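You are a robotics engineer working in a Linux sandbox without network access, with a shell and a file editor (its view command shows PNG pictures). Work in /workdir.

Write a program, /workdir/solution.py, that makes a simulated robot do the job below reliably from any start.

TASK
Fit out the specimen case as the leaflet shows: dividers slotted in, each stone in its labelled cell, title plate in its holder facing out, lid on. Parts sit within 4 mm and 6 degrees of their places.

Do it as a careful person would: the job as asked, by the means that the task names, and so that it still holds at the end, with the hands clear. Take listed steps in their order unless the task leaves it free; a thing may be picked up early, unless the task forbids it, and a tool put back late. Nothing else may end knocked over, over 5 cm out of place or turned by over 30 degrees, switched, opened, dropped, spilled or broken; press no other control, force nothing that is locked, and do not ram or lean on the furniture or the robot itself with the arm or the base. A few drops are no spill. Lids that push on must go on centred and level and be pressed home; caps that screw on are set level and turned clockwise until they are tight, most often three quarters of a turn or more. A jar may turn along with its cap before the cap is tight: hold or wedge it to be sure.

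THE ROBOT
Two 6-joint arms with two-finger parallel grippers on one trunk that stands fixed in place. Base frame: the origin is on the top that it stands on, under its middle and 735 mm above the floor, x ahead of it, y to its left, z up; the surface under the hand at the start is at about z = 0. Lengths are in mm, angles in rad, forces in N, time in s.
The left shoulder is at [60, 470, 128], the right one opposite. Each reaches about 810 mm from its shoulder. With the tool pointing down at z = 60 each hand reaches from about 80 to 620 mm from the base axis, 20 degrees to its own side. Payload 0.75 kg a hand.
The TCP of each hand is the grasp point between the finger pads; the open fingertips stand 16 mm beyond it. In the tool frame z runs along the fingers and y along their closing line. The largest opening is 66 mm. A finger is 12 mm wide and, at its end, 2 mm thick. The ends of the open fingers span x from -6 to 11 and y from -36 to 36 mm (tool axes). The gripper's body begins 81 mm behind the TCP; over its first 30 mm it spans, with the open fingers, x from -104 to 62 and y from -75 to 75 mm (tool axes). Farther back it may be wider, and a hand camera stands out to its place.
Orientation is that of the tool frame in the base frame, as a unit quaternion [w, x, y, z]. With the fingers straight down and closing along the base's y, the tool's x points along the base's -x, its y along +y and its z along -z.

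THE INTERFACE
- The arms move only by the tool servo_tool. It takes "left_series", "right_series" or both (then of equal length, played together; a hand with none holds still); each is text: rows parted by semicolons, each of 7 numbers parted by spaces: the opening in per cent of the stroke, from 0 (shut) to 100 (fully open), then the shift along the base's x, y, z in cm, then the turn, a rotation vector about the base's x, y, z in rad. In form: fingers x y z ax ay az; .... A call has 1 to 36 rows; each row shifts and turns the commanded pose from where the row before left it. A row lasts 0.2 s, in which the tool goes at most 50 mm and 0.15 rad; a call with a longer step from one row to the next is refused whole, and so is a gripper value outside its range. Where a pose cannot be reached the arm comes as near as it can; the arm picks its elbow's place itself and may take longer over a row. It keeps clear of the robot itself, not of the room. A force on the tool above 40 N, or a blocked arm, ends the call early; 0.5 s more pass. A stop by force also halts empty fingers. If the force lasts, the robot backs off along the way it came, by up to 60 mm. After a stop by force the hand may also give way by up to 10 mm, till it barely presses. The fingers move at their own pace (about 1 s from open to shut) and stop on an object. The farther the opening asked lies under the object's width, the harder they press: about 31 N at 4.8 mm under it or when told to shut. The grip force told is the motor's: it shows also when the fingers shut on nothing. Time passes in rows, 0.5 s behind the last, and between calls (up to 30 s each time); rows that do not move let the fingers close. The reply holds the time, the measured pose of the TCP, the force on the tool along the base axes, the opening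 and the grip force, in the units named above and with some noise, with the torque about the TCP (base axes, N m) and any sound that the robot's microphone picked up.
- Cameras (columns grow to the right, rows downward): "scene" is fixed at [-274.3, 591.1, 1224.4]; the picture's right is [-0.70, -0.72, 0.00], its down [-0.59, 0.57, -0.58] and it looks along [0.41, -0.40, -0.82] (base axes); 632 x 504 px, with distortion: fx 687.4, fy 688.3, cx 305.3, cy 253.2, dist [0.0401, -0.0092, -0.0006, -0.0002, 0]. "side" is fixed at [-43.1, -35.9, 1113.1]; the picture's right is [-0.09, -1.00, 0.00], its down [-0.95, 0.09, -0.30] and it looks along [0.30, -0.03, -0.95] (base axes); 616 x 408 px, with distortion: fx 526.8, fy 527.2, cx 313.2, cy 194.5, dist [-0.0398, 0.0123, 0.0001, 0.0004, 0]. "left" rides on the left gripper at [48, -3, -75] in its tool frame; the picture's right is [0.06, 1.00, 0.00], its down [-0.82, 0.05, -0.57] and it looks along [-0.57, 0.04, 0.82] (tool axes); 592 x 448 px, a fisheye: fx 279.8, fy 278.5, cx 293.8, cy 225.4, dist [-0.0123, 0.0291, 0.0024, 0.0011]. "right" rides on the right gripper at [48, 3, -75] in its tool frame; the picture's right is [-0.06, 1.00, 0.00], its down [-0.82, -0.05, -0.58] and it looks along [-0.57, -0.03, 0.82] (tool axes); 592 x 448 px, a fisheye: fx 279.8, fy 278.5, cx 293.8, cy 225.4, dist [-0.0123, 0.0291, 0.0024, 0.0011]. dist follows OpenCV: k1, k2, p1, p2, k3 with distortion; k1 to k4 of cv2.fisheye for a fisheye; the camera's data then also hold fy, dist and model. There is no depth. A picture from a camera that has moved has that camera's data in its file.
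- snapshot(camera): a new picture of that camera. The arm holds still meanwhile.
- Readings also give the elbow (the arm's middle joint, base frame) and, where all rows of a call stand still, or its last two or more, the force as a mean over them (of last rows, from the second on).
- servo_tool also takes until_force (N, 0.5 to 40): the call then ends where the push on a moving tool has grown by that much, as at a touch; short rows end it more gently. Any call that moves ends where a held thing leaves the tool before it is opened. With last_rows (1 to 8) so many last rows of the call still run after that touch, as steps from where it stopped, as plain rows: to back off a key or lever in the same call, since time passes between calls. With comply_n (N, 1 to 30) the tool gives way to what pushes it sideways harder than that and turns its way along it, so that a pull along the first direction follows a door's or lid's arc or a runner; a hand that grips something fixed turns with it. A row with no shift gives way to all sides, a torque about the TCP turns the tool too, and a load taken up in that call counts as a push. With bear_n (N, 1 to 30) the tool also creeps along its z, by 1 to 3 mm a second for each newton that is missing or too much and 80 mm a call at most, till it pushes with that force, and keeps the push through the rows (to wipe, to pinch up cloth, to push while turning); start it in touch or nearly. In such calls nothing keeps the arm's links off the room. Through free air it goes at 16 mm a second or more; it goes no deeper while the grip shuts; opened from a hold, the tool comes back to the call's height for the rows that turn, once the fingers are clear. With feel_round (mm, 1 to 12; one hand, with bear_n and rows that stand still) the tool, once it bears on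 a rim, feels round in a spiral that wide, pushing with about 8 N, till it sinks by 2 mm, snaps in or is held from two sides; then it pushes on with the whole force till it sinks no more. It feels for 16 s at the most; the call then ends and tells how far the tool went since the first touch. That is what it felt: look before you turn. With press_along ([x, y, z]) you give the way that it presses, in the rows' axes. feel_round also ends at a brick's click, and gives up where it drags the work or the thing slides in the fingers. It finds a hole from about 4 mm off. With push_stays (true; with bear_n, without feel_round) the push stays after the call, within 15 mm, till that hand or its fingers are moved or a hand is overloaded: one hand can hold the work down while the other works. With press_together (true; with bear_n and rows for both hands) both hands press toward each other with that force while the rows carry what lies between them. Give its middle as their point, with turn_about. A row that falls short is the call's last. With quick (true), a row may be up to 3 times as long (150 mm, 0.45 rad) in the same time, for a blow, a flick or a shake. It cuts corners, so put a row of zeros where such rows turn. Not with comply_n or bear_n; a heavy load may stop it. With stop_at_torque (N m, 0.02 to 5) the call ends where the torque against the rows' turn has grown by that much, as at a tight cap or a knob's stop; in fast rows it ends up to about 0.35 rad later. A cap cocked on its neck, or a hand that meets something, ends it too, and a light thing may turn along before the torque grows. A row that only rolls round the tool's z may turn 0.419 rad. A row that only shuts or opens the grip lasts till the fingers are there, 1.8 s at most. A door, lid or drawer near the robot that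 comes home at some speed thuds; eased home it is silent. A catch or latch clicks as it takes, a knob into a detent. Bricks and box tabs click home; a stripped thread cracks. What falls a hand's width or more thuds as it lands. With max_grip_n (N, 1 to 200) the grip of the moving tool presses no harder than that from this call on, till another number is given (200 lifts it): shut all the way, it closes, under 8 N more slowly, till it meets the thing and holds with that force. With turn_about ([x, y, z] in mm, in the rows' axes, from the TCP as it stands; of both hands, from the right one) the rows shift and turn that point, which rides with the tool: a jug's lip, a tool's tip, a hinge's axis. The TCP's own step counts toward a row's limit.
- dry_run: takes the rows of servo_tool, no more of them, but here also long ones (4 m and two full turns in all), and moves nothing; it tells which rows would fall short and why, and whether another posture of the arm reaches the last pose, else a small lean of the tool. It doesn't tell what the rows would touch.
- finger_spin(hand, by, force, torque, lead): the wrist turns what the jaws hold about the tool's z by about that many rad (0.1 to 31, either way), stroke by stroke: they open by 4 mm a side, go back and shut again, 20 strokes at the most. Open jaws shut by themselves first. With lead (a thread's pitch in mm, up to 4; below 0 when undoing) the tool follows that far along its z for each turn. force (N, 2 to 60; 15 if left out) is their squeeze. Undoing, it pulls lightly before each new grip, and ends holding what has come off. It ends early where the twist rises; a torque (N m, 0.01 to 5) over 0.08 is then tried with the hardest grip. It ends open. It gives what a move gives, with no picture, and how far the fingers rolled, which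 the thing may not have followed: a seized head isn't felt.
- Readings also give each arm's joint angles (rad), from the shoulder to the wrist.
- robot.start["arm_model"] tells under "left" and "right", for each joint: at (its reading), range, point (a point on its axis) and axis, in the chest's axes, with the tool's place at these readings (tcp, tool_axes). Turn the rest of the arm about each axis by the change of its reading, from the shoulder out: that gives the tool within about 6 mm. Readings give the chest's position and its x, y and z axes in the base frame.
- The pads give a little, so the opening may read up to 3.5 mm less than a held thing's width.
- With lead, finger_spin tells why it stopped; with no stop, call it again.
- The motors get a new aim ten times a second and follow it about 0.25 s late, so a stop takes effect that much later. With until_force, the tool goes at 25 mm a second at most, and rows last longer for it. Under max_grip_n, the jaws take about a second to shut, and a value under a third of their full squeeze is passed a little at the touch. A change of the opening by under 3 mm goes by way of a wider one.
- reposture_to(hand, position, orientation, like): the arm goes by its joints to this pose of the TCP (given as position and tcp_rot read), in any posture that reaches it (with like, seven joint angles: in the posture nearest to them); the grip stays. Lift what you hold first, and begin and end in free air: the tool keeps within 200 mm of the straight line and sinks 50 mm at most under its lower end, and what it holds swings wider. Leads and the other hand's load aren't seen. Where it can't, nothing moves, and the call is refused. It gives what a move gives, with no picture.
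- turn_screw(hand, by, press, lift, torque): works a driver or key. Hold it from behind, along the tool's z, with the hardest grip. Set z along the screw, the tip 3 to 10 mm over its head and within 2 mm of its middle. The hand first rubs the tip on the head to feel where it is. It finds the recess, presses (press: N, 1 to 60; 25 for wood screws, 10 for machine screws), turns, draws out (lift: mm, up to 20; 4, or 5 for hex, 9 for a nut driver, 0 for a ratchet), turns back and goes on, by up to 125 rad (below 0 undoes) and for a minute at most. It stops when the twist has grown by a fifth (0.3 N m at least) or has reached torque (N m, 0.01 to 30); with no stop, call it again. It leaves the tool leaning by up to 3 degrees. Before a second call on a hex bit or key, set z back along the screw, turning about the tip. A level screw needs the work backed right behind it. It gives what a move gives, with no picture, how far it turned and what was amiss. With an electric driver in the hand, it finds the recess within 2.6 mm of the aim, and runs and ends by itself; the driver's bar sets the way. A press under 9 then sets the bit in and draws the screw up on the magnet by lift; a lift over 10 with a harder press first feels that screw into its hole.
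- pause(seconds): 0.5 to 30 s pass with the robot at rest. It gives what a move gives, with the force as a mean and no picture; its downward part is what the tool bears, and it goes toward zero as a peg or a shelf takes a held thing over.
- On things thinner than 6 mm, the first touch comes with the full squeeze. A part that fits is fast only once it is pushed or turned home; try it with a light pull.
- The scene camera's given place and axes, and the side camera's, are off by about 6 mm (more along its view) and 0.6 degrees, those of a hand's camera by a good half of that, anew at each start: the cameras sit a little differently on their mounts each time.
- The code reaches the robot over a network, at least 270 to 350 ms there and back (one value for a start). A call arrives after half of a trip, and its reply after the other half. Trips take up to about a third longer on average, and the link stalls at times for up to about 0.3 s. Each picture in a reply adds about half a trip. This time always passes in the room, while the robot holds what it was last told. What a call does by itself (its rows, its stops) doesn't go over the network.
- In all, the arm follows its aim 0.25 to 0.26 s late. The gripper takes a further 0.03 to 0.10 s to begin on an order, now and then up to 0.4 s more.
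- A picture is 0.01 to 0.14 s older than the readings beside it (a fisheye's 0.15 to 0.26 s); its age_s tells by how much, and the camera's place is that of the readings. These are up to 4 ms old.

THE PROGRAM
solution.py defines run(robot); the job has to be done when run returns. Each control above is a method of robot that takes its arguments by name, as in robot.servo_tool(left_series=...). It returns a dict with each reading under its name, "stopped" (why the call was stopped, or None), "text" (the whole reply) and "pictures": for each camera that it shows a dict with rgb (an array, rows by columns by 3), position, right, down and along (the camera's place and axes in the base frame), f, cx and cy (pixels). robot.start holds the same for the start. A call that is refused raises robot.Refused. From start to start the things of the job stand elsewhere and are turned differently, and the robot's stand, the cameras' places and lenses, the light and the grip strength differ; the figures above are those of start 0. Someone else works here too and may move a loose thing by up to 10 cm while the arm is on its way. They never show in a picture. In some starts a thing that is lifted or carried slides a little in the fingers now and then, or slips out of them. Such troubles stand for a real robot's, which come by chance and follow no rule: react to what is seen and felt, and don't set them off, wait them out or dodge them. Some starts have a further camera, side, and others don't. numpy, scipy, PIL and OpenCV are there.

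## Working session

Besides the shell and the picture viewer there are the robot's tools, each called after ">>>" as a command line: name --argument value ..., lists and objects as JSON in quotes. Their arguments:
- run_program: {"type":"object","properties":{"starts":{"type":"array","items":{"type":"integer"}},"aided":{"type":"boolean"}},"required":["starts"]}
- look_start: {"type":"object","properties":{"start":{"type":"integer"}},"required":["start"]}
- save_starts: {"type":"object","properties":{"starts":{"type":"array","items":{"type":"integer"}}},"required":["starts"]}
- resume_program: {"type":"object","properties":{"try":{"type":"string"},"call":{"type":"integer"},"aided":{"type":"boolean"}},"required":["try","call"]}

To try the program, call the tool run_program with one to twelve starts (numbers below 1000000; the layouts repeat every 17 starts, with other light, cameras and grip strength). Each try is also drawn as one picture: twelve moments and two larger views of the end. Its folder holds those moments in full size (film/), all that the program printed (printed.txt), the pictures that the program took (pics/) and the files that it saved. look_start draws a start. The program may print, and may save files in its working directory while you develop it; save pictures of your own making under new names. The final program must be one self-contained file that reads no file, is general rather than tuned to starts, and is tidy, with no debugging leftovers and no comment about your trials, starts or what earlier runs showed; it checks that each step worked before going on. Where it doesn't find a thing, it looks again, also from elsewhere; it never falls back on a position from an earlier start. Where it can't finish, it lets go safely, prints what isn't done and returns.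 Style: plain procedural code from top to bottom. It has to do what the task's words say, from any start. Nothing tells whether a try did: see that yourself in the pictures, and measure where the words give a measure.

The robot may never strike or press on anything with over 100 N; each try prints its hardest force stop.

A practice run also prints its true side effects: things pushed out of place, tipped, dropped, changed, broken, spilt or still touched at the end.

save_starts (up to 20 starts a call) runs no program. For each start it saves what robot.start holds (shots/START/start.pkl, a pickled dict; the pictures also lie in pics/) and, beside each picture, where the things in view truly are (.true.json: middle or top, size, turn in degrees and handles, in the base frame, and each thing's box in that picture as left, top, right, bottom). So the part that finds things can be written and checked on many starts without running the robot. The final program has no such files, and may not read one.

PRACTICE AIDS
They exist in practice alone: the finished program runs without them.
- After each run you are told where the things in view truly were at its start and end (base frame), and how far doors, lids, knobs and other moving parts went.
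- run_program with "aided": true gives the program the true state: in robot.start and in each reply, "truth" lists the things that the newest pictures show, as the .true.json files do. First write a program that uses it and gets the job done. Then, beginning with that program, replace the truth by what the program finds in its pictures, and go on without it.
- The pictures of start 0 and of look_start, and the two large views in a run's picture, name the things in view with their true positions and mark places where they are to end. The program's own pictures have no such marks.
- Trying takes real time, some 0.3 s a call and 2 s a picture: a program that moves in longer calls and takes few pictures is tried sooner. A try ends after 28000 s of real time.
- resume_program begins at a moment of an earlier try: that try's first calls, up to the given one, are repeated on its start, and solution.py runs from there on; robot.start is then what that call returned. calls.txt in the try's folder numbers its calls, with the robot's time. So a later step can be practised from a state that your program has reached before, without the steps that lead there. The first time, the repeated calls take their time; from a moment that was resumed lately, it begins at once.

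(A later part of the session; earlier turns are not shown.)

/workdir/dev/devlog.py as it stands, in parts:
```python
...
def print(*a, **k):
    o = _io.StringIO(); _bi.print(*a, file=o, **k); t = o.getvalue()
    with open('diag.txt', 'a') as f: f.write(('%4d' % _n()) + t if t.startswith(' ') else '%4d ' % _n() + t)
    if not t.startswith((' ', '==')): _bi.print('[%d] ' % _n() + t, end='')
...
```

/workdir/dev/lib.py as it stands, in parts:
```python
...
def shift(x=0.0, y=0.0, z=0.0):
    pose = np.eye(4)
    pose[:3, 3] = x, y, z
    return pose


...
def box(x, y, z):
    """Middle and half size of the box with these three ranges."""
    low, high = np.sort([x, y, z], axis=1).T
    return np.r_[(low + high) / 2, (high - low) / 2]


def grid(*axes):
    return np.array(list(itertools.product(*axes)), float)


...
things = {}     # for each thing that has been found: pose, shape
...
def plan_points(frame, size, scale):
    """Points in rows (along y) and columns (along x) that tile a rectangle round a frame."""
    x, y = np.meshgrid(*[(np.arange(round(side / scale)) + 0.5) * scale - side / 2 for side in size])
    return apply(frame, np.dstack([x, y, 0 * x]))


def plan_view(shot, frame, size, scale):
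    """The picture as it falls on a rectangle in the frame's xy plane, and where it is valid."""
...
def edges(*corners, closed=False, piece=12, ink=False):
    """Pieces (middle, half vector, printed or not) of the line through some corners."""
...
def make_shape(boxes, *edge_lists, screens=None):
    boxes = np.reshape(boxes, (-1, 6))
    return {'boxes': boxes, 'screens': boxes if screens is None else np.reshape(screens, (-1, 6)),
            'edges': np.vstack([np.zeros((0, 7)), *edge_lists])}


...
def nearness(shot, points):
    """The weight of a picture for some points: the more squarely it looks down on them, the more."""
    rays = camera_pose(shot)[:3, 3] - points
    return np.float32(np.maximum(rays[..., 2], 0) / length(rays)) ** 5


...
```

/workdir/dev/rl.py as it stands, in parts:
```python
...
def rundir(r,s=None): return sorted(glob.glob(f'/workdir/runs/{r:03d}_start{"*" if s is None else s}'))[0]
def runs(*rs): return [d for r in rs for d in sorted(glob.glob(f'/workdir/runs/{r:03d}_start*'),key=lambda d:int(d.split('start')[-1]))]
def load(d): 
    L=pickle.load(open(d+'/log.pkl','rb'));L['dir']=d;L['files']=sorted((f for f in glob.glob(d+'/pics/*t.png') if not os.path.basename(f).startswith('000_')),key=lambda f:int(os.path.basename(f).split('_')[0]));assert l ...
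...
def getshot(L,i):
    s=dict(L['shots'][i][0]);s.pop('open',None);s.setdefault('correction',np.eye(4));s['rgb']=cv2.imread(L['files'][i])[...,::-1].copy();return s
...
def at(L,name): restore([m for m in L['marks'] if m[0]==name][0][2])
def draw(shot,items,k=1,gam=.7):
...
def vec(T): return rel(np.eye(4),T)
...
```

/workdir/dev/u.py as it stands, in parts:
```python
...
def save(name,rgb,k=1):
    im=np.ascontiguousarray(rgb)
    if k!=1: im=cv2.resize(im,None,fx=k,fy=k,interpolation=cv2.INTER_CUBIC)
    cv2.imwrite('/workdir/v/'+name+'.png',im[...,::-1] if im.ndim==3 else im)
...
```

```bash
cd /workdir; cat parts/85_*.py
```

```text
# --------------------------------------------------------------------------
# Choosing hands, grasps and ways to put things in
# --------------------------------------------------------------------------

FINGERTIPS = shift(-3, 0, -16)      # the TCP, seen from the middle of the fingertips
KNOB_WIDTH = 18.5
# The title plate is let go leaning out, so that a finger has room between it and the case.
PLATE_FOOT, PLATE_LEAN = np.array([-103.6, 0, 11]), np.radians(14)
PASSING_COST = 4.0


def grasp_poses(places, bearings, tilts):
    """Tool poses with the fingertips at these places, turned about the plumb and tilted."""
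    return np.array([shift(*place) @ turn('z', bearing) @ turn('y', tilt) @ POINTING_DOWN @ FINGERTIPS
                     for place, bearing, tilt in zip(places, bearings, tilts)])


def stone_grasps(name):
    bearing, tilt, up = grid(np.arange(24) * np.pi / 12, np.linspace(-0.63, 0.63, 7), (0, 3, 6)).T
    holds = grasp_poses(np.outer(up - 0.56 * half_size(name)[2], (0, 0, 1)), bearing, tilt)
    widths = grip_widths(name, holds)
    return holds, (widths - widths.min()) / 2.5 + 2 * np.abs(tilt) + up ** 2 / 5


def knob_grasps():
    bearing, tilt = grid(np.radians(range(0, 360, 15)), np.radians(range(-40, 41, 8))).T
    places = np.c_[-9 * np.sin(tilt) * np.cos(bearing), -9 * np.sin(tilt) * np.sin(bearing),
                   16 - 9 * np.cos(tilt)]
    return grasp_poses(places, bearing, tilt), 3 * np.abs(tilt)


def strip_grasps(name, roll=0.0):
    """Grasps from above on a strip that has rolled this far about its length."""
    half_length, _, half_height = np.abs(turn('x', roll)[:3, :3]) @ half_size(name)
    if name == 'title plate':
        offsets, depth = (-22, 0, 22), 7
    else:
        offsets, depth = np.array([-0.87, -0.65, -0.46, -0.24, 0, 0.24, 0.46, 0.65, 0.87]) * half_length, 16
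    if half_height < 8:
        # It lies flat: the fingertips reach down beside it as far as there is room.
        along, bearing, tilt, up = grid(offsets[1:-1], (0, np.pi), np.radians(range(-30, 31, 15)),
                                        np.arange(0, 8, 1.2)).T
        heights, shallow = up - 4 - half_height + 5 * np.abs(np.sin(tilt)), 1.2 * up
    else:
        along, bearing, tilt, up = grid(offsets, (0, np.pi), np.radians(range(-40, 41, 10)), (0, 0.25)).T
        heights, shallow = half_height - min(depth, 2 * half_height - 3) * (1 - up), 6 * up
    holds = turn('x', -roll) @ grasp_poses(np.c_[along, 0 * along, heights], bearing, tilt)
    return holds, 2 * np.abs(along) / half_length + 2 * np.abs(tilt) + shallow


def grasps(name):
    """The TCP's poses on a thing as it lies, in the thing's frame, and the cost of each."""
    if name in STRIPS:
        return strip_grasps(name, roll_of(things[name]['pose']))
    return stone_grasps(name) if name in STONES else knob_grasps()


def grip_widths(name, holds):
    """How wide a thing is along the closing line of each grasp."""
    across = holds[..., :3, 1]
    if name in STONES:
        steps = np.rint(np.arctan2(-across[..., 0], across[..., 1]) * 24 / np.pi)
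        return things[name]['widths'][steps.astype(int) % 24]
    return 2 * np.abs(across) @ half_size(name) if name in STRIPS else KNOB_WIDTH * length(across)


def seat(name):
    """Where a thing belongs, in the frame of the case."""
    if name in STONES:
        return shift(*CELLS[list(STONES).index(name)] + (RING_OFFSET / 2, 0, STONES[name][0][2] / 2))
    if name in LONG_DIVIDERS:
        return shift(PITCH * (0.5 - LONG_DIVIDERS.index(name)), 0, 13) @ turn('z', np.pi / 2)
    if name in SHORT_DIVIDERS:
        return shift(0, PITCH * (1 - SHORT_DIVIDERS.index(name)), 13)
    if name == 'lid':
        return shift(z=RIM_HEIGHT)
    return shift(-104.7, 0, 13.5) @ turn('z', -np.pi / 2)


def releases(name):
    """The poses, in the frame of the case, at which a thing may be let go, and their costs."""
    if name in STONES:
        drop, bearing = grid((1, 4, 7, 10, 13, 16), np.arange(16) * np.pi / 8).T
        return np.array([shift(z=up) for up in drop]) @ seat(name) @ turn('z', bearing), drop / 4
    if name == 'title plate':
        leaning = shift(*PLATE_FOOT) @ turn('z', -np.pi / 2) @ turn('x', PLATE_LEAN) @ shift(z=15.5)
        return leaning[None], np.zeros(1)
    return np.array([seat(name), seat(name) @ HALF_TURN]), np.zeros(2)


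def awkwardness(hand, tools, opening, name):
    """For each pose of the TCP, how hard it is to come down to; infinite where that can't be."""
    flat = tools.reshape(-1, 4, 4)
    joints = joints_for(hand, flat)
    margin = np.minimum(joint_margin(joints), joint_margin(joints_for(hand, shift(z=65) @ flat)))
    balls = hand_balls(opening)
    balls[balls[:, 3] > 0, 3] += 4
    cost = np.full(len(flat), np.inf)
    reachable = np.flatnonzero(margin > 0.02)
    for first in range(0, len(reachable), 200):
        some = reachable[first:first + 200]
        room = clearance(hand, joints[some], balls, [name], floor=-2 * (name not in STRIPS), other_arm=False)
        cost[some] = np.where(room > 0.3, 0.2 / (margin[some] + 0.05) + 3 / (np.abs(room) + 0.7), np.inf)
        cost[some] += 12 * np.exp(-np.abs(base_gap(hand, joints[some], balls)) / 9)
    return (cost + 0.1 * np.abs(joints[:, 5] - arms[hand]['joints'][5])).reshape(tools.shape[:-2])


def release_costs(hand, name, holds):
    """For each grasp and each way to let the thing go, the cost."""
    poses, costs = releases(name)
    tools = things['case']['pose'] @ poses @ holds[:, None]
    opening = np.median(grip_widths(name, holds)) + (3 if name == 'title plate' else 5)
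    return awkwardness(hand, tools, opening, name) + costs


def cheapest(costs, count):
    """Indices of the lowest finite costs."""
    return np.argsort(costs)[:min(count, np.isfinite(costs).sum())]


def meeting(name, giver, given, given_costs, direct=True):
    """The best way to pass a strip from hand to hand: cost, both grasps, and its pose meanwhile.

    Unless the way has to be direct, the taker may be one that has to pass the strip back.
    """
    taker = OTHER[giver]
    taken, taken_costs = strip_grasps(name)
    if direct:
        taken_costs = taken_costs + release_costs(taker, name, taken).min(axis=1)
    giving, taking = cheapest(given_costs, 50), cheapest(taken_costs, 120)
    if not len(giving) or not len(taking):
        return None
    given, taken = given[giving], taken[taking]
    balls = hand_balls(grip_widths(name, given).max() + 20)
    givers = np.array([apply(tool, balls[:, :3]) for tool in given])
    apart = np.array([ball_distance(givers, balls[:, 3], apply(tool, balls[:, :3]), balls[:, 3])
                      for tool in taken]).T
    pairs = np.where(apart > 14, 10 / np.maximum(apart, 1), np.inf)
    pairs += given_costs[giving, None] + taken_costs[taking]
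    first, second = np.unravel_index(cheapest(pairs.ravel(), 1500), pairs.shape)
    x, y, z, bearing = grid((230, 300, 370), (-70, 0, 70), (130, 190), np.radians(range(0, 360, 20))).T
    level = np.array([shift(*place) for place in zip(x, y, z)]) @ turn('z', bearing)
    ways = []
    for roll, pitch in np.radians([(0, 0), (45, 0), (-45, 0), (90, 0), (-90, 0), (0, 90), (0, -90)]):
        poses = level @ turn('x', roll) @ turn('y', pitch)
        margins = [joint_margin(joints_for(hand, poses[:, None] @ holds))
                   for hand, holds in ((giver, given), (taker, taken))]
        strain = [np.where(margin > 0.12, 0.2 / (np.abs(margin) + 0.05), np.inf) for margin in margins]
        cost = strain[0][:, first] + strain[1][:, second] + pairs[first, second] + abs(roll) + abs(pitch)
        ways += [(cost[place, pair], given[first[pair]], taken[second[pair]], poses[place])
                 for place, pair in zip(*np.unravel_index(cheapest(cost.ravel(), 120), cost.shape))]
    for way in sorted(ways, key=lambda way: way[0]):
        joints = {giver: joints_for(giver, way[3] @ way[1]), taker: joints_for(taker, way[3] @ way[2])}
        (mine, radii), (theirs, _) = (arm_balls(hand, joints[hand], balls) for hand in HANDS)
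        loaded = hand_balls(0, carried_points(name, inverse(way[1])))
        if (ball_distance(mine, radii, theirs[0], radii)[0] > 14
                and clearance(giver, joints[giver], loaded, [name], other_arm=False)[0] > 25
                and clearance(taker, joints[taker], balls, [name], other_arm=False)[0] > 25):
            return way
    return None


def choose_grasp(name, hands):
    """The hand that is to pick a thing up, its grasp, its opening, and whether it passes it on."""
    holds, costs = grasps(name)
    tools, widths = things[name]['pose'] @ holds, grip_widths(name, holds)
    for failed in failed_grasps:
        unlike = length(((tools - failed)[:, :3] * [60, 60, 60, 1]).reshape(-1, 12))
        costs = costs + 5 * np.exp(-(unlike / 25) ** 2)
    options = []
    for opening in sorted({widths.min() + 20, widths.min() + 9, widths.max() + 9}, reverse=True):
        tight = np.where(opening - widths > 8.9, np.abs(opening - widths - 20) / 11, np.inf)
        picks = {hand: costs + tight + awkwardness(hand, tools, opening, name) for hand in hands}
        for hand, pick in picks.items():
            if len(usable := cheapest(pick, 32 if name in STONES else 200)):
                total = pick[usable] + release_costs(hand, name, holds[usable]).min(axis=1)
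                options.append((total.min(), hand, holds[usable[total.argmin()]], opening, False))
        for hand, pick in picks.items():
            if min((option[0] for option in options), default=0) <= pick.min() + PASSING_COST:
                continue
            if name in STRIPS and (way := meeting(name, hand, holds, pick)):
                options.append((way[0] + PASSING_COST, hand, way[1], opening, True))
            else:
                detour = PASSING_COST + (4 if name in STONES else 20)
                options.append((pick.min() + detour, hand, holds[pick.argmin()], opening, True))
    options = [option for option in options if np.isfinite(option[0])]
    print('   options', [(round(float(o[0]), 1), o[1], round(o[3]), o[4]) for o in options])
    if not options:
        raise Trouble(f'no hand can get hold of the {name}')
    return min(options, key=lambda option: option[0])[1:]


def free_spot(hand, name):
    """A pose on the table or the mat at which one hand can leave a thing for the other."""
    places = grid(range(110, 420, 15), range(-150, 151, 15), [0])
    levels = np.array([support_height(places + (x, y, 0)) for x, y in grid((-30, 30), (-30, 30))])
    others = [other for other in things if other not in (name, 'mat')]
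    usable = (np.ptp(levels, axis=0) == 0) & ~covered(places, others, length(half_size(name)[:2]) + 22)
    places = (places + np.outer(levels[0] + foot_depth(name) + 1, (0, 0, 1)))[usable]
    places = places[np.argsort(length(places - SHOULDER[OTHER[hand]][:3, 3] * 0.1 - (200, 0, 0)))[:12]]
    poses = np.array([shift(*place) @ turn('z', angle) for place in places
                      for angle in np.arange(12) * np.pi / 6]).reshape(-1, 4, 4)
    opening = arms[hand]['grip'] + 22
    holds, costs = grasps(name)
    cost = awkwardness(hand, poses @ inverse(arms[hand]['in_hand']), opening, name)
    if np.isfinite(cost).any():
        poses, cost = poses[cheapest(cost, 30)], cost[cheapest(cost, 30)]
        cost += awkwardness(OTHER[hand], poses[:, None] @ holds[cheapest(costs, 120)][::3], opening, name).min(axis=1)
    if not np.isfinite(cost).any():
        raise Trouble(f'there is no room to pass the {name} on')
    return poses[cost.argmin()]
```

```bash
cd /workdir; cat parts/90_*.py parts/95_*.py; cat dev/x3.py
```

```text
# --------------------------------------------------------------------------
# Taking hold, passing on and letting go
# --------------------------------------------------------------------------

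def go(hand, goal, step=14, within=None):
    """Slide the TCP to a pose; with within, correct it until it is that near."""
    if slide(hand, goal, step):
        raise Trouble(f'the {hand} hand met something on its way')
    if within:
        settle(hand, goal, within)


def carry(hand, pose, step=14, within=None):
    """Slide the thing in a hand to a pose."""
    go(hand, pose @ inverse(arms[hand]['in_hand']), step, within)


def guide(hand, poses):
    """Lead the thing in a hand through some poses, one a row."""
    if follow(hand, joints_for(hand, np.array(poses) @ inverse(arms[hand]['in_hand']))):
        raise Trouble(f'the {hand} hand met something on its way')


def hover(hand, tool):
    travel(hand, joints_for(hand, hover_pose(hand, tool)))


def take_hold(hand, name):
    """Close the fingers on a thing, which they draw to their middle."""
    arm = arms[hand]
    in_hand = inverse(tool_pose(hand)) @ things[name]['pose']
    width, opening = grip_widths(name, inverse(in_hand)), arm['opening']
    set_opening(hand, 0)
    print('   grip', hand, name, round(width, 1), arm['width'])
    if not (1 if name in STRIPS else width / 2) < arm['width'] < 1.35 * width + 4:
        doubted.add(name)
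        failed_grasps.append(tool_pose(hand))
        set_opening(hand, opening)
        raise Trouble(f'the fingers did not close on the {name}')
    if name in STRIPS:
        along, across = in_hand[:3, 0] * (1, 0, 1), in_hand[:3, 1]
        if arm['width'] < 8:
            across = across * (0, 1, 0)
        axes = np.array([along, np.cross(np.cross(along, across), along), np.cross(along, across)])
        in_hand[:3, :3] = axes.T / length(axes)
    in_hand[1, 3] = 0
    arm.update(held=name, in_hand=in_hand, grip=arm['width'])


def let_go(hand, gap_width):
    arms[hand]['held'] = None
    set_opening(hand, arms[hand]['grip'] + gap_width)


def front_view(pose):
    """Photograph the side of the title plate that is to face out, when the plate has this pose."""
    points = apply(pose, grid((-35, 0, 35), [-2], (-8, 15)))
    eye = apply(pose, (0, -95, 105))
    return look(nearest_hand(eye), points, eye, ['title plate'])


def title_ink(shot):
    face = things['title plate']['pose'] @ shift(y=-1.5) @ turn('x', np.pi / 2)
    image = np.log(plan_view(shot, face, (58, 18), 0.5)[0].sum(axis=2) + 20)
    return cv2.morphologyEx(cv2.GaussianBlur(image, (0, 0), 1), cv2.MORPH_BLACKHAT, np.ones((17, 17)))


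def title_turn(shot):
    """The turn that the title plate's frame needs to have the title upright on its -y side."""
    ink = title_ink(shot)
    print('   title', np.median(ink[11:26].max(axis=0)).round(2))
    if np.median(ink[11:26].max(axis=0)) < 0.09:
        return HALF_TURN
    title = session.setdefault('title', ink[13:29, 4:-4])
    upright, overturned = (cv2.matchTemplate(view, title, cv2.TM_CCOEFF_NORMED).max()
                           for view in (ink, np.flip(ink).copy()))
    print('   title match', round(upright, 2), round(overturned, 2))
    return OVERTURN if overturned > upright + 0.1 else np.eye(4)


def face_plate():
    """Look at the title plate's nearer side, to learn which of its sides bears the title."""
    plate = things['title plate']
    if plate['pose'][:3, 1] @ plate['pose'][:3, 3] < 0:
        plate['pose'] = plate['pose'] @ HALF_TURN
    shot = front_view(plate['pose'])
    confirm('title plate', shot)
    plate['pose'] = plate['pose'] @ title_turn(shot)


def pick_up(name):
    """Pick a thing up after a close look. Tells the hand, and whether it is to pass the thing on."""
    if name == 'title plate' and 'title' not in session:
        face_plate()
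    hand, hold, opening, passing = choose_grasp(name, HANDS)
    for _ in range(3):
        arms[hand]['opening'] = opening
        hover(hand, things[name]['pose'] @ hold)
        before = things[name]['pose']
        confirm(name, photograph(hand))
        if length(gap(before, things[name]['pose'])[:3]) < 10:
            break
    if name in STONES:
        _, hold, arms[hand]['opening'], passing = choose_grasp(name, [hand])
    goal = things[name]['pose'] @ hold
    if length(gap(tool_pose(hand), goal)[3:]) > 0.1:
        hover(hand, goal)
    if name in STRIPS and grip_widths(name, hold) > 20:
        goal = shift(z=-1.5) @ goal
    go(hand, goal, within=1.6)
    print('   at grasp', (gap(goal, tool_pose(hand)) * [1, 1, 1, 57, 57, 57]).round(1))
    if length(gap(goal, tool_pose(hand))[:3]) > 6:
        failed_grasps.append(goal)
        raise Trouble(f'the {hand} hand does not get down to the {name}')
    take_hold(hand, name)
    rise(hand)
    return hand, passing


def hand_over(giver):
    """Pass a strip to the other hand in the air."""
    name, taker = arms[giver]['held'], OTHER[giver]
    hold = inverse(arms[giver]['in_hand'])[None]
    way = meeting(name, giver, hold, np.zeros(1)) or meeting(name, giver, hold, np.zeros(1), direct=False)
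    if way is None:
        raise Trouble(f'the {name} cannot be passed on')
    _, given, taken, pose = way
    travel(giver, joints_for(giver, pose @ given))
    arms[taker]['opening'] = 24
    travel(taker, joints_for(taker, things[name]['pose'] @ taken @ shift(z=-50)))
    sight_held(giver, [photograph(taker)])
    go(taker, things[name]['pose'] @ taken, within=1.0)
    arms[giver]['held'] = None
    try:
        take_hold(taker, name)
    except Trouble:
        arms[giver]['held'] = name
        doubted.discard(name)
        go(taker, tool_pose(taker) @ shift(z=-50))
        raise
    let_go(giver, 20)
    go(giver, tool_pose(giver) @ shift(z=-50))


def set_aside(hand):
    """Leave a thing where the other hand can fetch it."""
    pose = free_spot(hand, arms[hand]['held'])
    hover(hand, pose @ inverse(arms[hand]['in_hand']))
    carry(hand, pose)
    let_go(hand, 16)
    rise(hand)


# --------------------------------------------------------------------------
# Putting things into the case
# --------------------------------------------------------------------------

def in_case(pose, up=0.0):
    return things['case']['pose'] @ shift(z=up) @ pose


def offset_from(pose, name):
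    """How far a thing is from a pose given in the case's frame, along the case's axes."""
    return gap(pose, inverse(things['case']['pose']) @ things[name]['pose'])


def aligned(shot):
    """The picture, with its camera moved so that the case shows exactly where it is known to be."""
    open_view(shot)
    pose, quality = fit(CASE, things['case']['pose'], [shot], (2, 2, 1.5, 0.3, 0.3, 0.5), ['case'])
    print('   aligned', round(quality, 2), (gap(things['case']['pose'], pose) * [1, 1, 1, 57, 57, 57]).round(1))
    if quality < 0.42:
        doubted.add('case')
        raise Trouble('the case is not where it was')
    return shot | {'correction': things['case']['pose'] @ inverse(pose)}


def set_in_hand(hand, pose):
    things[arms[hand]['held']]['pose'] = pose
    arms[hand]['in_hand'] = inverse(tool_pose(hand)) @ pose


def sight_held(hand, shots, spread=(4, 1.5, 3, 1, 2, 0.7)):
    """Learn from pictures how a thing sits in the hand."""
    name = arms[hand]['held']
    thing = things[name]
    for wider in (1, 2.5):
        pose, quality = fit(thing['shape'], thing['pose'], shots, np.multiply(spread, wider), [name])
        print('   held by', hand, 'seen by', [shot['hand'] for shot in shots], round(quality, 2), (gap(np.eye(4), inverse(thing['pose']) @ pose) * [1, 1, 1, 57, 57, 57]).round(1))
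        if quality > 0.4:
            return set_in_hand(hand, pose)
    raise Trouble(f'the {name} is not seen well in the hand')


def jiggle(hand, pose, swing):
    """Lower the thing in a hand to a pose, in small circles so that it finds its way in."""
    way = gap(pose, things[arms[hand]['held']]['pose'])[:3]
    left = np.linspace(1, 0, 3 + 6 * max(2, round(length(way) / 8)))[1:]
    angles = np.arange(len(left)) * np.pi / 3
    sway = np.c_[np.sin(angles), -np.cos(angles)] @ pose[:3, :2].T * swing
    sway[-2:] = 0
    guide(hand, [shift(*offset) @ pose for offset in np.outer(left, way) + sway])


def side_view(hand, name, pose):
    """Let a hand photograph the face of a strip at this pose, from the side that suits the hand."""
    half = half_size(name)
    points = apply(pose, grid(np.linspace(-1, 1, 7) * half[0], [0], [half[2]]))
    eyes = [pose[:3, 3] + side * pose[:3, 1] * (90 + half[0] / 2) + (0, 0, 90 + half[0] / 2) for side in (-1, 1)]
    if name == 'title plate':
        return look(hand, points, eyes[0], [name])
    return look(hand, points, min(eyes, key=lambda eye: length(eye - SHOULDER[hand][:3, 3])), [name])


def end_heights(name, pose):
    """How far the two ends of a strip are above those of a pose in the case."""
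    ends = np.outer((-1, 1), half_size(name) * (1, 0, 0))
    return apply(inverse(things['case']['pose']) @ things[name]['pose'], ends)[:, 2] - apply(pose, ends)[:, 2]


def insert_divider(hand, name, release, shot):
    observer = OTHER[hand]
    side = aligned(side_view(observer, name, in_case(release, 35)))
    sight_held(hand, [shot, side], (4, 0.6, 3, 0.3, 3, 0.5))
    carry(hand, in_case(release, RIM_HEIGHT + 2), within=1.0)
    print('   at 44', (offset_from(release, name) * [1, 1, 1, 57, 57, 57]).round(1))
    for up, limit, swing in ((20, 30, 1.2), (-2, 3.5, 0.8)):
        jiggle(hand, in_case(release, up), swing)
        print('   at', up, (offset_from(release, name) * [1, 1, 1, 57, 57, 57]).round(1))
        sight_held(hand, [aligned(photograph(observer))], (2, 0, 3, 0, 2.5, 0))
        print('   ends', end_heights(name, release).round(1))
        if end_heights(name, release).max() > limit:
            raise Trouble(f'the {name} does not go into its slots')
    let_go(hand, 14)
    rise(hand)
    return aligned(photograph(observer))


def insert_stone(hand, name, release, shot):
    carry(hand, in_case(release, 28), within=1.6)
    carry(hand, in_case(release), step=8)
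    print('   at', (offset_from(release, name) * [1, 1, 1, 57, 57, 57]).round(1), release[2, 3] - seat(name)[2, 3])
    let_go(hand, 8)
    rise(hand)
    return aligned(photograph(hand))


# The way of the title plate's left lower corner into the holder: down along the case's wall,
# sideways against the holder's post, and level. Each row: x, y, z, and the plate's tip.
PLATE_WAY = np.array([(-4, -2.5, 14, 0.12), (0.8, -2.5, 10, 0.12), (0.8, -2.5, 2.5, 0.12),
                      (0.8, 2.3, 2.5, 0.12), (0.8, 2.3, 2.5, 0), (0.8, 0.8, -0.5, 0)])


def plate_poses(release, rows):
    corner = PLATE_FOOT + (0, 35, 0)
    return [in_case(shift(*corner + row[:3]) @ turn('x', -row[3]) @ shift(*-corner) @ release) for row in rows]


def insert_plate(hand, name, release, shot):
    observer = OTHER[hand]
    side = aligned(side_view(observer, name, in_case(release, 10)))
    sight_held(hand, [shot, side], (2, 0.4, 2, 0.5, 3, 0.5))
    if not np.allclose(flip := title_turn(side), np.eye(4)):
        set_in_hand(hand, things[name]['pose'] @ flip)
        raise Trouble(f'the {name} is the wrong way round in the hand')
    carry(hand, plate_poses(release, [PLATE_WAY[0] + (-4, 0, 22, 0)])[0])
    carry(hand, plate_poses(release, PLATE_WAY)[0], within=1.0)
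    confirm('case', photograph(hand))
    legs = [np.linspace(start, end, 6)[1:] for start, end in zip(PLATE_WAY, PLATE_WAY[1:])]
    guide(hand, plate_poses(release, np.vstack(legs)))
    print('   at end', (offset_from(release, name) * [1, 1, 1, 57, 57, 57]).round(1))
    sight_held(hand, [aligned(photograph(hand)), aligned(photograph(observer))], (1.5, 0.7, 2, 1.5, 6, 0.7))
    print('   ends', end_heights(name, release).round(1), (offset_from(release, name) * [1, 1, 1, 57, 57, 57]).round(1))
    if end_heights(name, release).max() > 3.5:
        go(hand, shift(z=12) @ tool_pose(hand), step=4)
        raise Trouble(f'the {name} does not go into its holder')
    let_go(hand, 5)
    go(hand, shift(z=20) @ tool_pose(hand) @ shift(z=-10))
    rise(hand)
    return aligned(front_view(in_case(seat(name))))


def insert_lid(hand, name, release, shot):
    sight_held(hand, [shot], (1.5, 1.5, 1.5, 1.5, 1.5, 1.5))
    carry(hand, in_case(release, 11), within=0.9)
    print('   at 11', (offset_from(release, name) * [1, 1, 1, 57, 57, 57]).round(1))
    jiggle(hand, in_case(release, -3), 0.8)
    print('   at -3', (offset_from(release, name) * [1, 1, 1, 57, 57, 57]).round(1))
    let_go(hand, 20)
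    go(hand, shift(z=50) @ tool_pose(hand))
    return aligned(photograph(hand))


def check_seat(name, shot):
    """See whether a thing that was let go sits in its place."""
    thing = things[name]
    if name in STONES:
        thing['seat'] = seat(name)
    else:
        place = min((seat(name), seat(name) @ HALF_TURN), key=lambda pose: length(offset_from(pose, name)[3:]))
        thing['pose'], quality = fit(thing['shape'], in_case(place), [shot], (1, 1, 3, 1, 1.5, 0.5), [name])
        print('   seat', round(quality, 2), (offset_from(place, name) * [1, 1, 1, 57, 57, 57]).round(1))
        if name == 'title plate':
            title_turn(shot)
        thing['seat'] = place
    thing['pose'] = in_case(thing['seat'])


def deliver(hand, name):
    """Bring the thing in a hand to its place. Tells whether that hand could reach it."""
    hold = inverse(arms[hand]['in_hand'])
    costs = release_costs(hand, name, hold[None])[0]
    if not np.isfinite(costs).any():
        return False
    release = releases(name)[0][costs.argmin()]
    hover(hand, in_case(release) @ hold)
    shot = photograph(hand)
    confirm('case', shot)
    insert = (insert_stone if name in STONES else insert_divider if name in DIVIDERS
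              else insert_lid if name == 'lid' else insert_plate)
    check_seat(name, insert(hand, name, release, shot))
    return True


def advance(name):
    """Do the next thing that it takes to get a thing into its place."""
    for missing in ('case', name):
        if not is_known(missing):
            find_again(missing)
    hand, passing = next(((hand, False) for hand in HANDS if arms[hand]['held'] == name), None) or pick_up(name)
    if passing or not deliver(hand, name):
        hand_over(hand) if name in STRIPS else set_aside(hand)


def put_in_place(name):
    for _ in range(8):
        try:
            for hand in HANDS:
                rise(hand)
            advance(name)
        except Trouble as trouble:
            print(f'{name}: {trouble}')
        if 'seat' in things.get(name, {}):
            return True
    return False


# --------------------------------------------------------------------------
# The job
# --------------------------------------------------------------------------

JOBS = (*DIVIDERS, *STONES, 'title plate', 'lid')


def begin(robot):
    session['robot'] = robot
    for hand in HANDS:
        arms[hand] = {'errors': np.zeros(18), 'held': None, 'opening': FULL_OPENING}
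    take_readings(robot.start)
    for arm in arms.values():
        arm['aimed'] = arm['joints']


def run(robot):
    begin(robot)
    explore(); mark('explored')
    for name in JOBS:
        ok = put_in_place(name); mark(name)
        if not ok:
            print('NOT DONE', name)
            if not free_hands() == list(HANDS): break
    for hand in HANDS: rest(hand)
```

```bash
cd /workdir; cat dev/devlog.py dev/rl.py dev/u.py dev/v.py dev/q1.py dev/build.py dev/x5.py
```

```text
# ---- development wrapper ----
import pickle as _pk, copy as _cp, time as _tm, traceback as _tb
np.set_printoptions(suppress=True, linewidth=200, precision=2)
LOG = dict(calls=[], shots=[], marks=[], notes=[])
import builtins as _bi, io as _io
def print(*a, **k):
    o = _io.StringIO(); _bi.print(*a, file=o, **k); t = o.getvalue()
    with open('diag.txt', 'a') as f: f.write(('%4d' % _n()) + t if t.startswith(' ') else '%4d ' % _n() + t)
    if not t.startswith((' ', '==')): _bi.print('[%d] ' % _n() + t, end='')
class _Proxy:
    def __init__(s, r): s._r = r; s.start = r.start; s.Refused = r.Refused
    def __getattr__(s, n):
        f = getattr(s._r, n)
        def call(**k):
            r = f(**k)
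            LOG['calls'].append((n, k, {a: b for a, b in r.items() if a != 'pictures'}))
            if r.get('stopped'): print('   [%d] stopped: %s' % (_n(), r['stopped']))
            t = r.get('text', '')
            for line in t.splitlines():
                if any(w in line.lower() for w in ('reach', 'sound', 'heard', 'thud', 'click')): print('   [%d] %s' % (_n(), line[:200]))
            return r
        return call
_BASE = [0]
def _n(): return _BASE[0] + len(LOG['calls'])
def _state(): return _cp.deepcopy(dict(arms=arms, doubted=doubted, rests=rests, failed=failed_grasps, things={k: {a: b for a, b in v.items() if a != 'shots'} for k, v in things.items()}, session={k: v for k, v in session.items() if k not in ('robot', 'shots')}))
def mark(name): LOG['marks'].append((name, _n(), _state())); print('== [%d] %s  (cpu %.0f)' % (_n(), name, _tm.process_time())); _dump()
def _dump(): _pk.dump(LOG, open('log.pkl', 'wb'))
_photo = photograph
def photograph(hand):
    s = _photo(hand); s['call'] = _n()
    LOG['shots'].append(({k: v for k, v in s.items() if k != 'rgb'}, _state()))
    return s
_run = run
def run(robot):
    LOG['start'] = {a: b for a, b in robot.start.items() if a != 'pictures'}
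    try: _run(_Proxy(robot))
    except Exception: print(_tb.format_exc())
    finally: mark('end')
"""offline access to a run's log"""
import pickle,glob,os,copy,time,json,numpy as np,cv2,u,lib
from lib import *
np.set_printoptions(suppress=True,linewidth=220,precision=2)
def rundir(r,s=None): return sorted(glob.glob(f'/workdir/runs/{r:03d}_start{"*" if s is None else s}'))[0]
def runs(*rs): return [d for r in rs for d in sorted(glob.glob(f'/workdir/runs/{r:03d}_start*'),key=lambda d:int(d.split('start')[-1]))]
def load(d): 
    L=pickle.load(open(d+'/log.pkl','rb'));L['dir']=d;L['files']=sorted((f for f in glob.glob(d+'/pics/*t.png') if not os.path.basename(f).startswith('000_')),key=lambda f:int(os.path.basename(f).split('_')[0]));assert len(L['files'])>=len(L['shots']);return L
def restore(st):
    st=copy.deepcopy(st)
    for k,v in (('arms',arms),('things',things),('session',session)): v.clear();v.update(st[k])
    doubted.clear();doubted.update(st.get('doubted',()));rests[:]=st.get('rests',[]);failed_grasps[:]=st.get('failed',[])
def getshot(L,i):
    s=dict(L['shots'][i][0]);s.pop('open',None);s.setdefault('correction',np.eye(4));s['rgb']=cv2.imread(L['files'][i])[...,::-1].copy();return s
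def shot_at(L,call): return [i for i,(s,_) in enumerate(L['shots']) if s['call']==call][0]
def at(L,name): restore([m for m in L['marks'] if m[0]==name][0][2])
def draw(shot,items,k=1,gam=.7):
    im=(255*(shot['rgb']/255.)**gam).astype(np.uint8)
    if k!=1: im=cv2.resize(im,None,fx=k,fy=k,interpolation=cv2.INTER_CUBIC)
    cam=camera_pose(shot)
    for shape,pose,col in items:
        e=shape['edges'];ok=~behind(apply(inverse(pose),cam[:3,3]),e[:,:3],shape['screens'],.3)
        for a,b in zip(*[(project(shot,apply(inverse(cam)@pose,e[ok,:3]+s*e[ok,3:6]*.7))+.5)*k-.5 for s in (-1,1)]):
            cv2.line(im,np.int32(a*16).tolist(),np.int32(b*16).tolist(),col,1,cv2.LINE_AA,4)
    return im
def rel(a,b): return gap(np.eye(4),inverse(a)@b)*[1,1,1,57.3,57.3,57.3]
def vec(T): return rel(np.eye(4),T)
def readings(L,c):
    take_readings(L['calls'][c-1][2])
import pickle, json, numpy as np, cv2, glob, os
def load(s): return pickle.load(open(f'/workdir/shots/{s}/start.pkl','rb'))
def truth(s):
    out={}
    for f in glob.glob(f'/workdir/shots/{s}/pics/*.true.json'):
        for t in json.load(open(f))['things']:
            out[(t['name'],tuple(t['centre']))]=t
    return list(out.values())
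def save(name,rgb,k=1):
    im=np.ascontiguousarray(rgb)
    if k!=1: im=cv2.resize(im,None,fx=k,fy=k,interpolation=cv2.INTER_CUBIC)
    cv2.imwrite('/workdir/v/'+name+'.png',im[...,::-1] if im.ndim==3 else im)
def grid(ims,n):
    h=max(i.shape[0] for i in ims);w=max(i.shape[1] for i in ims)
    rows=(len(ims)+n-1)//n
    o=np.zeros((rows*h,n*w,3),np.uint8)
    for k,i in enumerate(ims):
        if i.ndim==2:i=np.dstack([i]*3)
        o[k//n*h:k//n*h+i.shape[0],k%n*w:k%n*w+i.shape[1]]=i
    return o
"""v.py run start call[,call..] [crop k]: show pictures"""
from rl import *
import sys
L=load(rundir(int(sys.argv[1]),sys.argv[2]));ims=[]
a=sys.argv[3]
calls=[s['call'] for s,_ in L['shots'] if int(a.split('-')[0])<=s['call']<=int(a.split('-')[1])] if '-' in a else map(int,a.split(','))
k=float(sys.argv[4]) if len(sys.argv)>4 else 1
for c in calls:
    i=shot_at(L,c);restore(L['shots'][i][1]);s=getshot(L,i)
    im=draw(s,[],1,.7)
    if k>1: 
        h,w=int(448/k),int(592/k);x0=294-w//2;y0=max(0,190-h//2);im=cv2.resize(im[y0:y0+h,x0:x0+w],(592,448),interpolation=cv2.INTER_CUBIC)
    if k<1: im=cv2.resize(im,None,fx=k,fy=k,interpolation=cv2.INTER_AREA)
    ims.append(cv2.putText(im,'%d %s'%(c,s['hand']),(5,20),0,.6,(255,0,255),2))
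u.save('a',u.grid(ims,min(len(ims),int(3/min(k,1)) if len(ims)!=4 else 2)))
from rl import *
import sys
L=load(rundir(int(sys.argv[1]),sys.argv[2]));a,b=map(int,sys.argv[3].split('-'))
i=[k for k,(s,_) in enumerate(L['shots']) if s['call']<=a][-1];restore(L['shots'][i][1])
for c in range(a,b+1):
    n,k,r=L['calls'][c-1]
    if n=='snapshot': print(c,'snap',k);continue
    take_readings(r);h='left' if 'left_series' in k else 'right'
    print(c,h,len(k[h+'_series'].split(';')),'T',vec(tool_pose(h)@POINTING_DOWN).round(1),'q',arms[h]['joints'],'w',r[h+'_gripper_width'],'F',r[h+'_wrist_force'],r['stopped'] or '')
"""build.py [extra files...] -> ../solution.py from parts (+ dev extras); also lib.py for offline use"""
import sys,glob
src=''.join(open(f).read() for f in sorted(glob.glob('/workdir/parts/*.py')))
open('/workdir/dev/lib.py','w').write(src)
if sys.argv[1:]!=['lib']:
    open('/workdir/solution.py','w').write(src.rstrip()+'\n'+''.join('\n\n'+open(f).read() for f in sys.argv[1:]))
def drop_looks(hand, middle, tag):
    middle = np.r_[middle[:2], 25]
    hand = nearest_hand(middle)
    calls = []
    for aside in ((0, 60), (0, -60), (-70, 0), (50, 0)):
        try:
            calls.append(look(hand, middle + (*aside, 0), middle + (*aside, 270) + (-40, 0, 0), things)['call'])
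        except Trouble as t: print('   look', t)
    LOG['notes'].append((tag, calls, middle))
    print('   drop', tag, calls, middle.round())


def drop(hand, name, where):
    if where != 'lift':
        hold = inverse(arms[hand]['in_hand'])
        goal = hover_pose(hand, tool_pose(hand))
        to = things['case']['pose'][:2, 3] - things[name]['pose'][:2, 3]
        for share in ((0.9, 0.8, 0.7, 0.6) if where == 'case' else (0.45, 0.3)):
            g = joints_for(hand, shift(*to * share, 20) @ turn('z', 0) @ goal @ turn('z', 0.35))
            if joint_margin(g) > 0.02 and free_path(hand, g) is not None:
                travel(hand, g); break
    middle = things[name]['pose'][:3, 3].copy()
    let_go(hand, 12); doubted.add(name)
    set_opening(hand, 40)
    drop_looks(hand, middle, name)


def run(robot):
    begin(robot)
    explore(); mark('explored')
    k = int(things['amethyst']['pose'][0, 3] + abs(things['jasper']['pose'][1, 3])) % 6 if is_known('amethyst') and is_known('jasper') else 0
    near = [n for n in STONES if is_known(n) and min(length(things[n]['pose'][:2, 3] - SHOULDER[h][:2, 3]) for h in HANDS) < 150]
    print('near base', near, 'k', k)
    for name in near[:2]:
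        put_in_place(name); mark(name)
    global let_go
    real_let_go, count = let_go, [0]
    def trial_let_go(hand, gap_width):
        if gap_width == 5 and count[0] < 2:
            count[0] += 1
            go(hand, shift(z=14) @ tool_pose(hand), step=4)
            raise Trouble('trial')
        real_let_go(hand, gap_width)
    let_go = trial_let_go
    if k % 3 == 0:
        try:
            hand, _ = pick_up('title plate'); drop(hand, 'title plate', 'lift')
        except Trouble as t: print(t)
    else:
        put_in_place('title plate')
    mark('title plate')
    let_go = real_let_go
    if free_hands() == list(HANDS):
        for name, where in zip((SHORT_DIVIDERS[0], LONG_DIVIDERS[0], SHORT_DIVIDERS[1], LONG_DIVIDERS[1]), np.roll(['lift', 'lift', 'way', 'lift', 'case', 'lift'], k)):
            try:
                for hand in HANDS: rise(hand)
                hand, _ = pick_up(name); drop(hand, name, where)
            except Trouble as t: print(name, t)
            mark(name)
    for hand in HANDS: rest(hand)
```

```bash
cd /workdir/dev; export OMP_NUM_THREADS=1; python q1.py 15 29 78-92; python q1.py 15 33 80-93; grep -n -m30 "" ../runs/015_start29/diag.txt | cut -c1-150; ls ../runs/015_start29 ../runs/015_start29/film; cat ../runs/015_start29/printed.txt | head -30
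```

```text
78 snap {'camera': 'right'}
79 right 19 T [ 277.5 -379.1  132.9    5.8   12.1  -61.5] q [ 0.22 -0.31  2.23  0.22  1.3   1.23] w 65.9 F [4.4, 1.7, 1.0] 
80 snap {'camera': 'right'}
81 right 9 T [ 160.  -396.7  132.     4.1   12.9  -46.9] q [ 0.31 -0.72  2.51  0.2   1.47  1.1 ] w 65.9 F [3.7, -1.3, 0.8] 
82 snap {'camera': 'right'}
83 left 15 T [193.8  84.1 131.1   7.8  10.8 -44.1] q [-1.21  0.35  1.43 -0.05  1.58 -0.44] w 65.9 F [-1.2, 2.7, -2.2] 
84 snap {'camera': 'left'}
85 right 13 T [ 272.2 -155.4  133.6    0.3   13.3  -17.1] q [0.87 0.18 1.68 0.2  1.41 1.13] w 65.9 F [-1.4, -1.0, -2.0] 
86 snap {'camera': 'right'}
87 right 29 T [ 636.6 -441.   138.4   18.2   10.8 -129.8] q [-0.03  0.73  0.78  0.25  1.47  2.25] w 61.2 F [14.7, -0.9, 7.8] stopped in row 22 (right hand): the force on the tool passed its limit at 45 N (the readings are from after the stop); the commanded pose is now the measured one
88 right 29 T [ 211.5 -438.6   88.9   -2.5   25.4   13.2] q [ 0.21 -0.23  2.38 -0.    1.43 -0.02] w 53.3 F [3.8, -1.3, 0.3] 
89 snap {'camera': 'right'}
90 right 7 T [ 211.9 -433.4   89.4   -4.8   37.3   12.7] q [ 0.24 -0.06  2.29 -0.    1.57  0.01] w 53.3 F [-2.2, 0.5, -2.4] 
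91 right 11 T [ 191.2 -438.6   19.9   -4.8   37.4   12.6] q [ 0.24  0.08  2.45 -0.    1.28  0.01] w 53.3 F [0.7, 0.5, -2.2] 
92 right 4 T [ 191.3 -438.7   19.9   -4.9   37.4   12.6] q [ 0.24  0.08  2.45 -0.    1.28  0.01] w 34.2 F [1.1, 1.6, -0.2] 
80 snap {'camera': 'right'}
81 right 17 T [ 124.1 -162.9  131.7    7.9   10.4  -74.5] q [ 1.31 -0.21  2.15  0.13  1.01  2.64] w 65.9 F [1.0, 0.4, 0.2] 
82 snap {'camera': 'right'}
83 right 11 T [ 135.6 -383.1  132.5   10.8    8.5 -104.5] q [ 0.64 -1.01  2.62  0.13  1.35  2.54] w 65.9 F [-5.2, 1.6, -1.9] 
84 snap {'camera': 'right'}
85 right 13 T [ 277.2 -171.5  131.7    9.2    9.4  -89.7] q [ 0.88 -0.02  1.95  0.15  1.05  2.47] w 65.9 F [-1.3, -1.6, -2.5] 
86 snap {'camera': 'right'}
87 left 11 T [270.7 483.1 131.1  -3.4  12.   30. ] q [ 0.17 -0.29  2.22 -0.14  1.45 -0.32] w 65.9 F [-1.7, -1.5, -1.8] 
88 snap {'camera': 'left'}
89 right 23 T [ 678.  -438.3  140.     6.4  -19.7  -23.6] q [0.05 0.74 0.76 0.02 1.26 0.55] w 65.9 F [0.5, 2.4, 9.9] stopped in row 17 (right hand): the force on the tool passed its limit at 59 N (the readings are from after the stop); the commanded pose is now the measured one
90 right 21 T [ 172.  -335.8   86.1   -7.5   34.    17.5] q [ 0.69 -0.07  2.29  0.17  1.49  0.4 ] w 46.1 F [-0.6, -1.1, 0.5] 
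91 snap {'camera': 'right'}
92 right 11 T [ 155.2 -350.4   16.1   -7.4   35.    19.4] q [0.68 0.08 2.45 0.18 1.21 0.31] w 46.1 F [-3.6, -1.2, -0.2] 
93 right 4 T [ 155.7 -350.4   16.4   -7.5   35.3   20.6] q [0.69 0.08 2.44 0.18 1.21 0.29] w 46.1 F [-4.7, -3.7, 1.6] 
1:  78   calibration 22 [10, 1, 10, 1]
2:  78   find mat 0.73 [385.  49.   9.] 0
3:  78   find leaflet 0.75 [573.  15.   1.] 2
4:  78   find lid 0.79 [531. 383.  18.] 82
5:  78   find first long divider 0.8 [256. 346.  22.] -90
6:  78   find second long divider 0.79 [311. 346.  23.] -90
7:  78   find first short divider 0.82 [ 486. -251.   21.] -90
8:  78   find second short divider 0.78 [ 525. -251.   22.] -90
9:  78   find third short divider 0.74 [ 445. -252.   21.] -90
10:  78   find title plate 0.79 [250. -31.  25.] -90
11:  87   [87] stopped: stopped in row 22 (right hand): the force on the tool passed its limit at 45 N (the readings are from after the stop); the com
12:  87   amethyst 1.0 next 8.0/10.7 [ 186. -445.   14.]
13:  87   pyrite 2.2 next 5.5/4.8 [ 144. -373.   12.]
14:  87   malachite 0.5 next 8.0/12.7 [ 588. -320.   10.]
15:  87   quartz crystal 0.1 next 6.7/5.5 [170.  96.  10.]
16:  87   jasper 1.2 next 8.0/13.6 [ 210. -361.   12.]
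17:  87   ammonite 2.0 next 7.7/8.4 [ 176. -201.    8.]
18:  87   sodalite 2.0 next 8.0/12.8 [ 383. -209.   22.]
19:  87   sulphur 1.1 next 4.8/5.5 [ 268. -353.   22.]
20:  87   obsidian 0.3 next 8.0/6.5 [ 365. -407.   11.]
21:  87   rose quartz 0.5 next 7.1/5.6 [ 101. -175.   12.]
22:  87   sea urchin 0.7 next 5.5/6.7 [ 246. -143.   20.]
23:  87   carnelian 1.4 next 8.0/8.6 [ 342. -137.   20.]
24:  87 == [87] explored  (cpu 35)
25:  87 near base ['amethyst', 'pyrite'] k 1
26:  87   options [(15.7, 'right', 53, True), (16.3, 'right', 49, True)]
27:  89   confirm amethyst 1.2
28:  89   options [(13.7, 'right', 54, True), (14.6, 'right', 47, True)]
29:  91   at grasp [ 0.4  0.4 -0.3  0.3  0.3  0.3]
30:  92   grip right amethyst 35.0 34.2
../runs/015_start29:
calls.txt
diag.txt
film
film.png
log.pkl
pics
printed.txt
solution.py

../runs/015_start29/film:
00_0s.png
01_37s.png
02_57s.png
03_90s.png
04_118s.png
05_144s.png
06_187s.png
07_252s.png
08_319s.png
09_408s.png
10_478s.png
11_572s.png
[87] near base ['amethyst', 'pyrite'] k 1
[147] title plate: the title plate is the wrong way round in the hand
[161] title plate: trial
[167] title plate: the title plate is the wrong way round in the hand
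[172] title plate: the title plate is the wrong way round in the hand
[176] title plate: the title plate is the wrong way round in the hand
[181] title plate: the title plate is the wrong way round in the hand
[186] title plate: the title plate is the wrong way round in the hand
[192] title plate: the title plate is the wrong way round in the hand
```

View /workdir/start0/pics/000_scene.png

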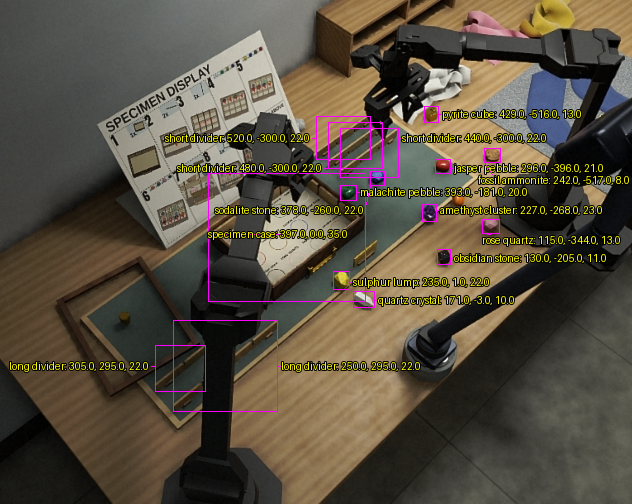

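```bash
cd /workdir/dev; export OMP_NUM_THREADS=1; cat > w1.py <<'E'
from rl import *
ims=[]
for d in runs(15):
    L=load(d);at(L,'explored')
    shots=[getshot(L,i) for i,(s,_) in enumerate(L['shots']) if s['hand']=='right'][:10]
    fr=shift(650,-560,0);size=(600,640)
    tot=0;w=1e-3
    pts=plan_points(fr,size,2)
    for s in shots:
        im,v=plan_view(s,fr,size,2);k=nearness(s,pts)**3*v
        tot=tot+im*k[...,None];w=w+k
    im=np.uint8(255*(np.clip(tot/w[...,None],0,255)/255)**.6)
    for x in range(400,950,100): cv2.line(im,((x-350)//2,0),((x-350)//2,320),(0,255,255),1);cv2.putText(im,str(x),((x-350)//2,310),0,.35,(255,255,0))
    for y in range(-800,-250,100): cv2.line(im,(0,(y+880)//2),(300,(y+880)//2),(0,255,255),1);cv2.putText(im,str(y),(0,(y+880)//2),0,.35,(255,255,0))
    cv2.putText(im,d.split('start')[-1],(200,20),0,.7,(255,0,255),2)
    ims.append(im)
u.save('a',u.grid(ims,5))
E
python w1.py
```

```text
(no output)
```

View /workdir/v/a.png

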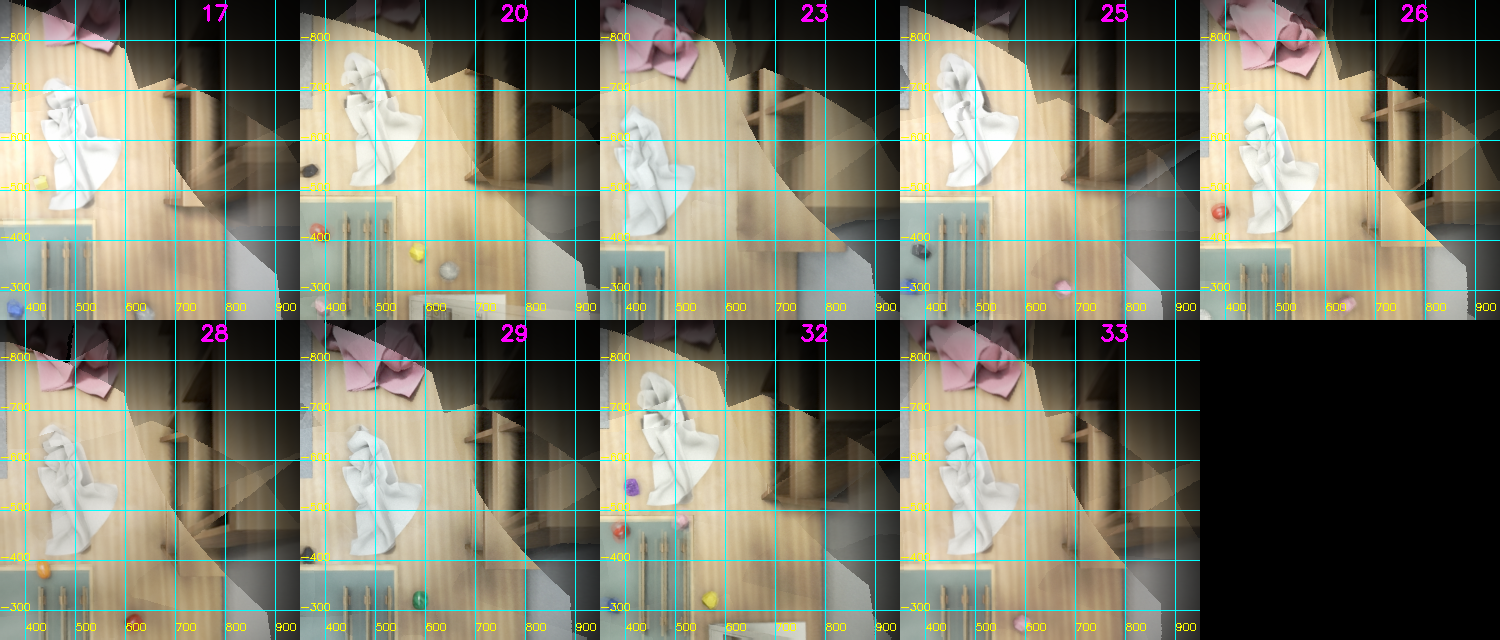

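```bash
cd /workdir/dev; export OMP_NUM_THREADS=1; cat > w2.py <<'E'
from rl import *
import sys
x0,y0,h=map(float,sys.argv[1:4])
ims=[]
for st in (29,23,20):
    L=load(rundir(15,st));at(L,'explored');print(vec(things['mat']['pose']))
    shots=[getshot(L,i) for i,(s,_) in enumerate(L['shots']) if s['hand']=='right'][:10]
    R=make_shape([box((x0,x0+100),(y0-400,y0),(-9,h))],edges((x0,y0,-9),(x0,y0,h),(x0,y0-400,h)),edges((x0,y0,h),(x0+100,y0,h)),edges((x0,y0-400,-9),(x0,y0,-9),(x0+100,y0,-9)),screens=[])
    for s in (shots[4],shots[8],shots[9]):
        ims.append(draw(s,[(R,things['mat']['pose'],(255,0,255))],1,.55))
u.save('a',u.grid(ims,3))
E
python w2.py 297 -465 130
```

```text
[385.38  49.02   8.88   0.11  -0.08  -0.12]
[325.45  49.67   9.16   0.15  -0.1    0.41]
[382.14 -48.87   9.34   0.18   0.09   0.28]
```

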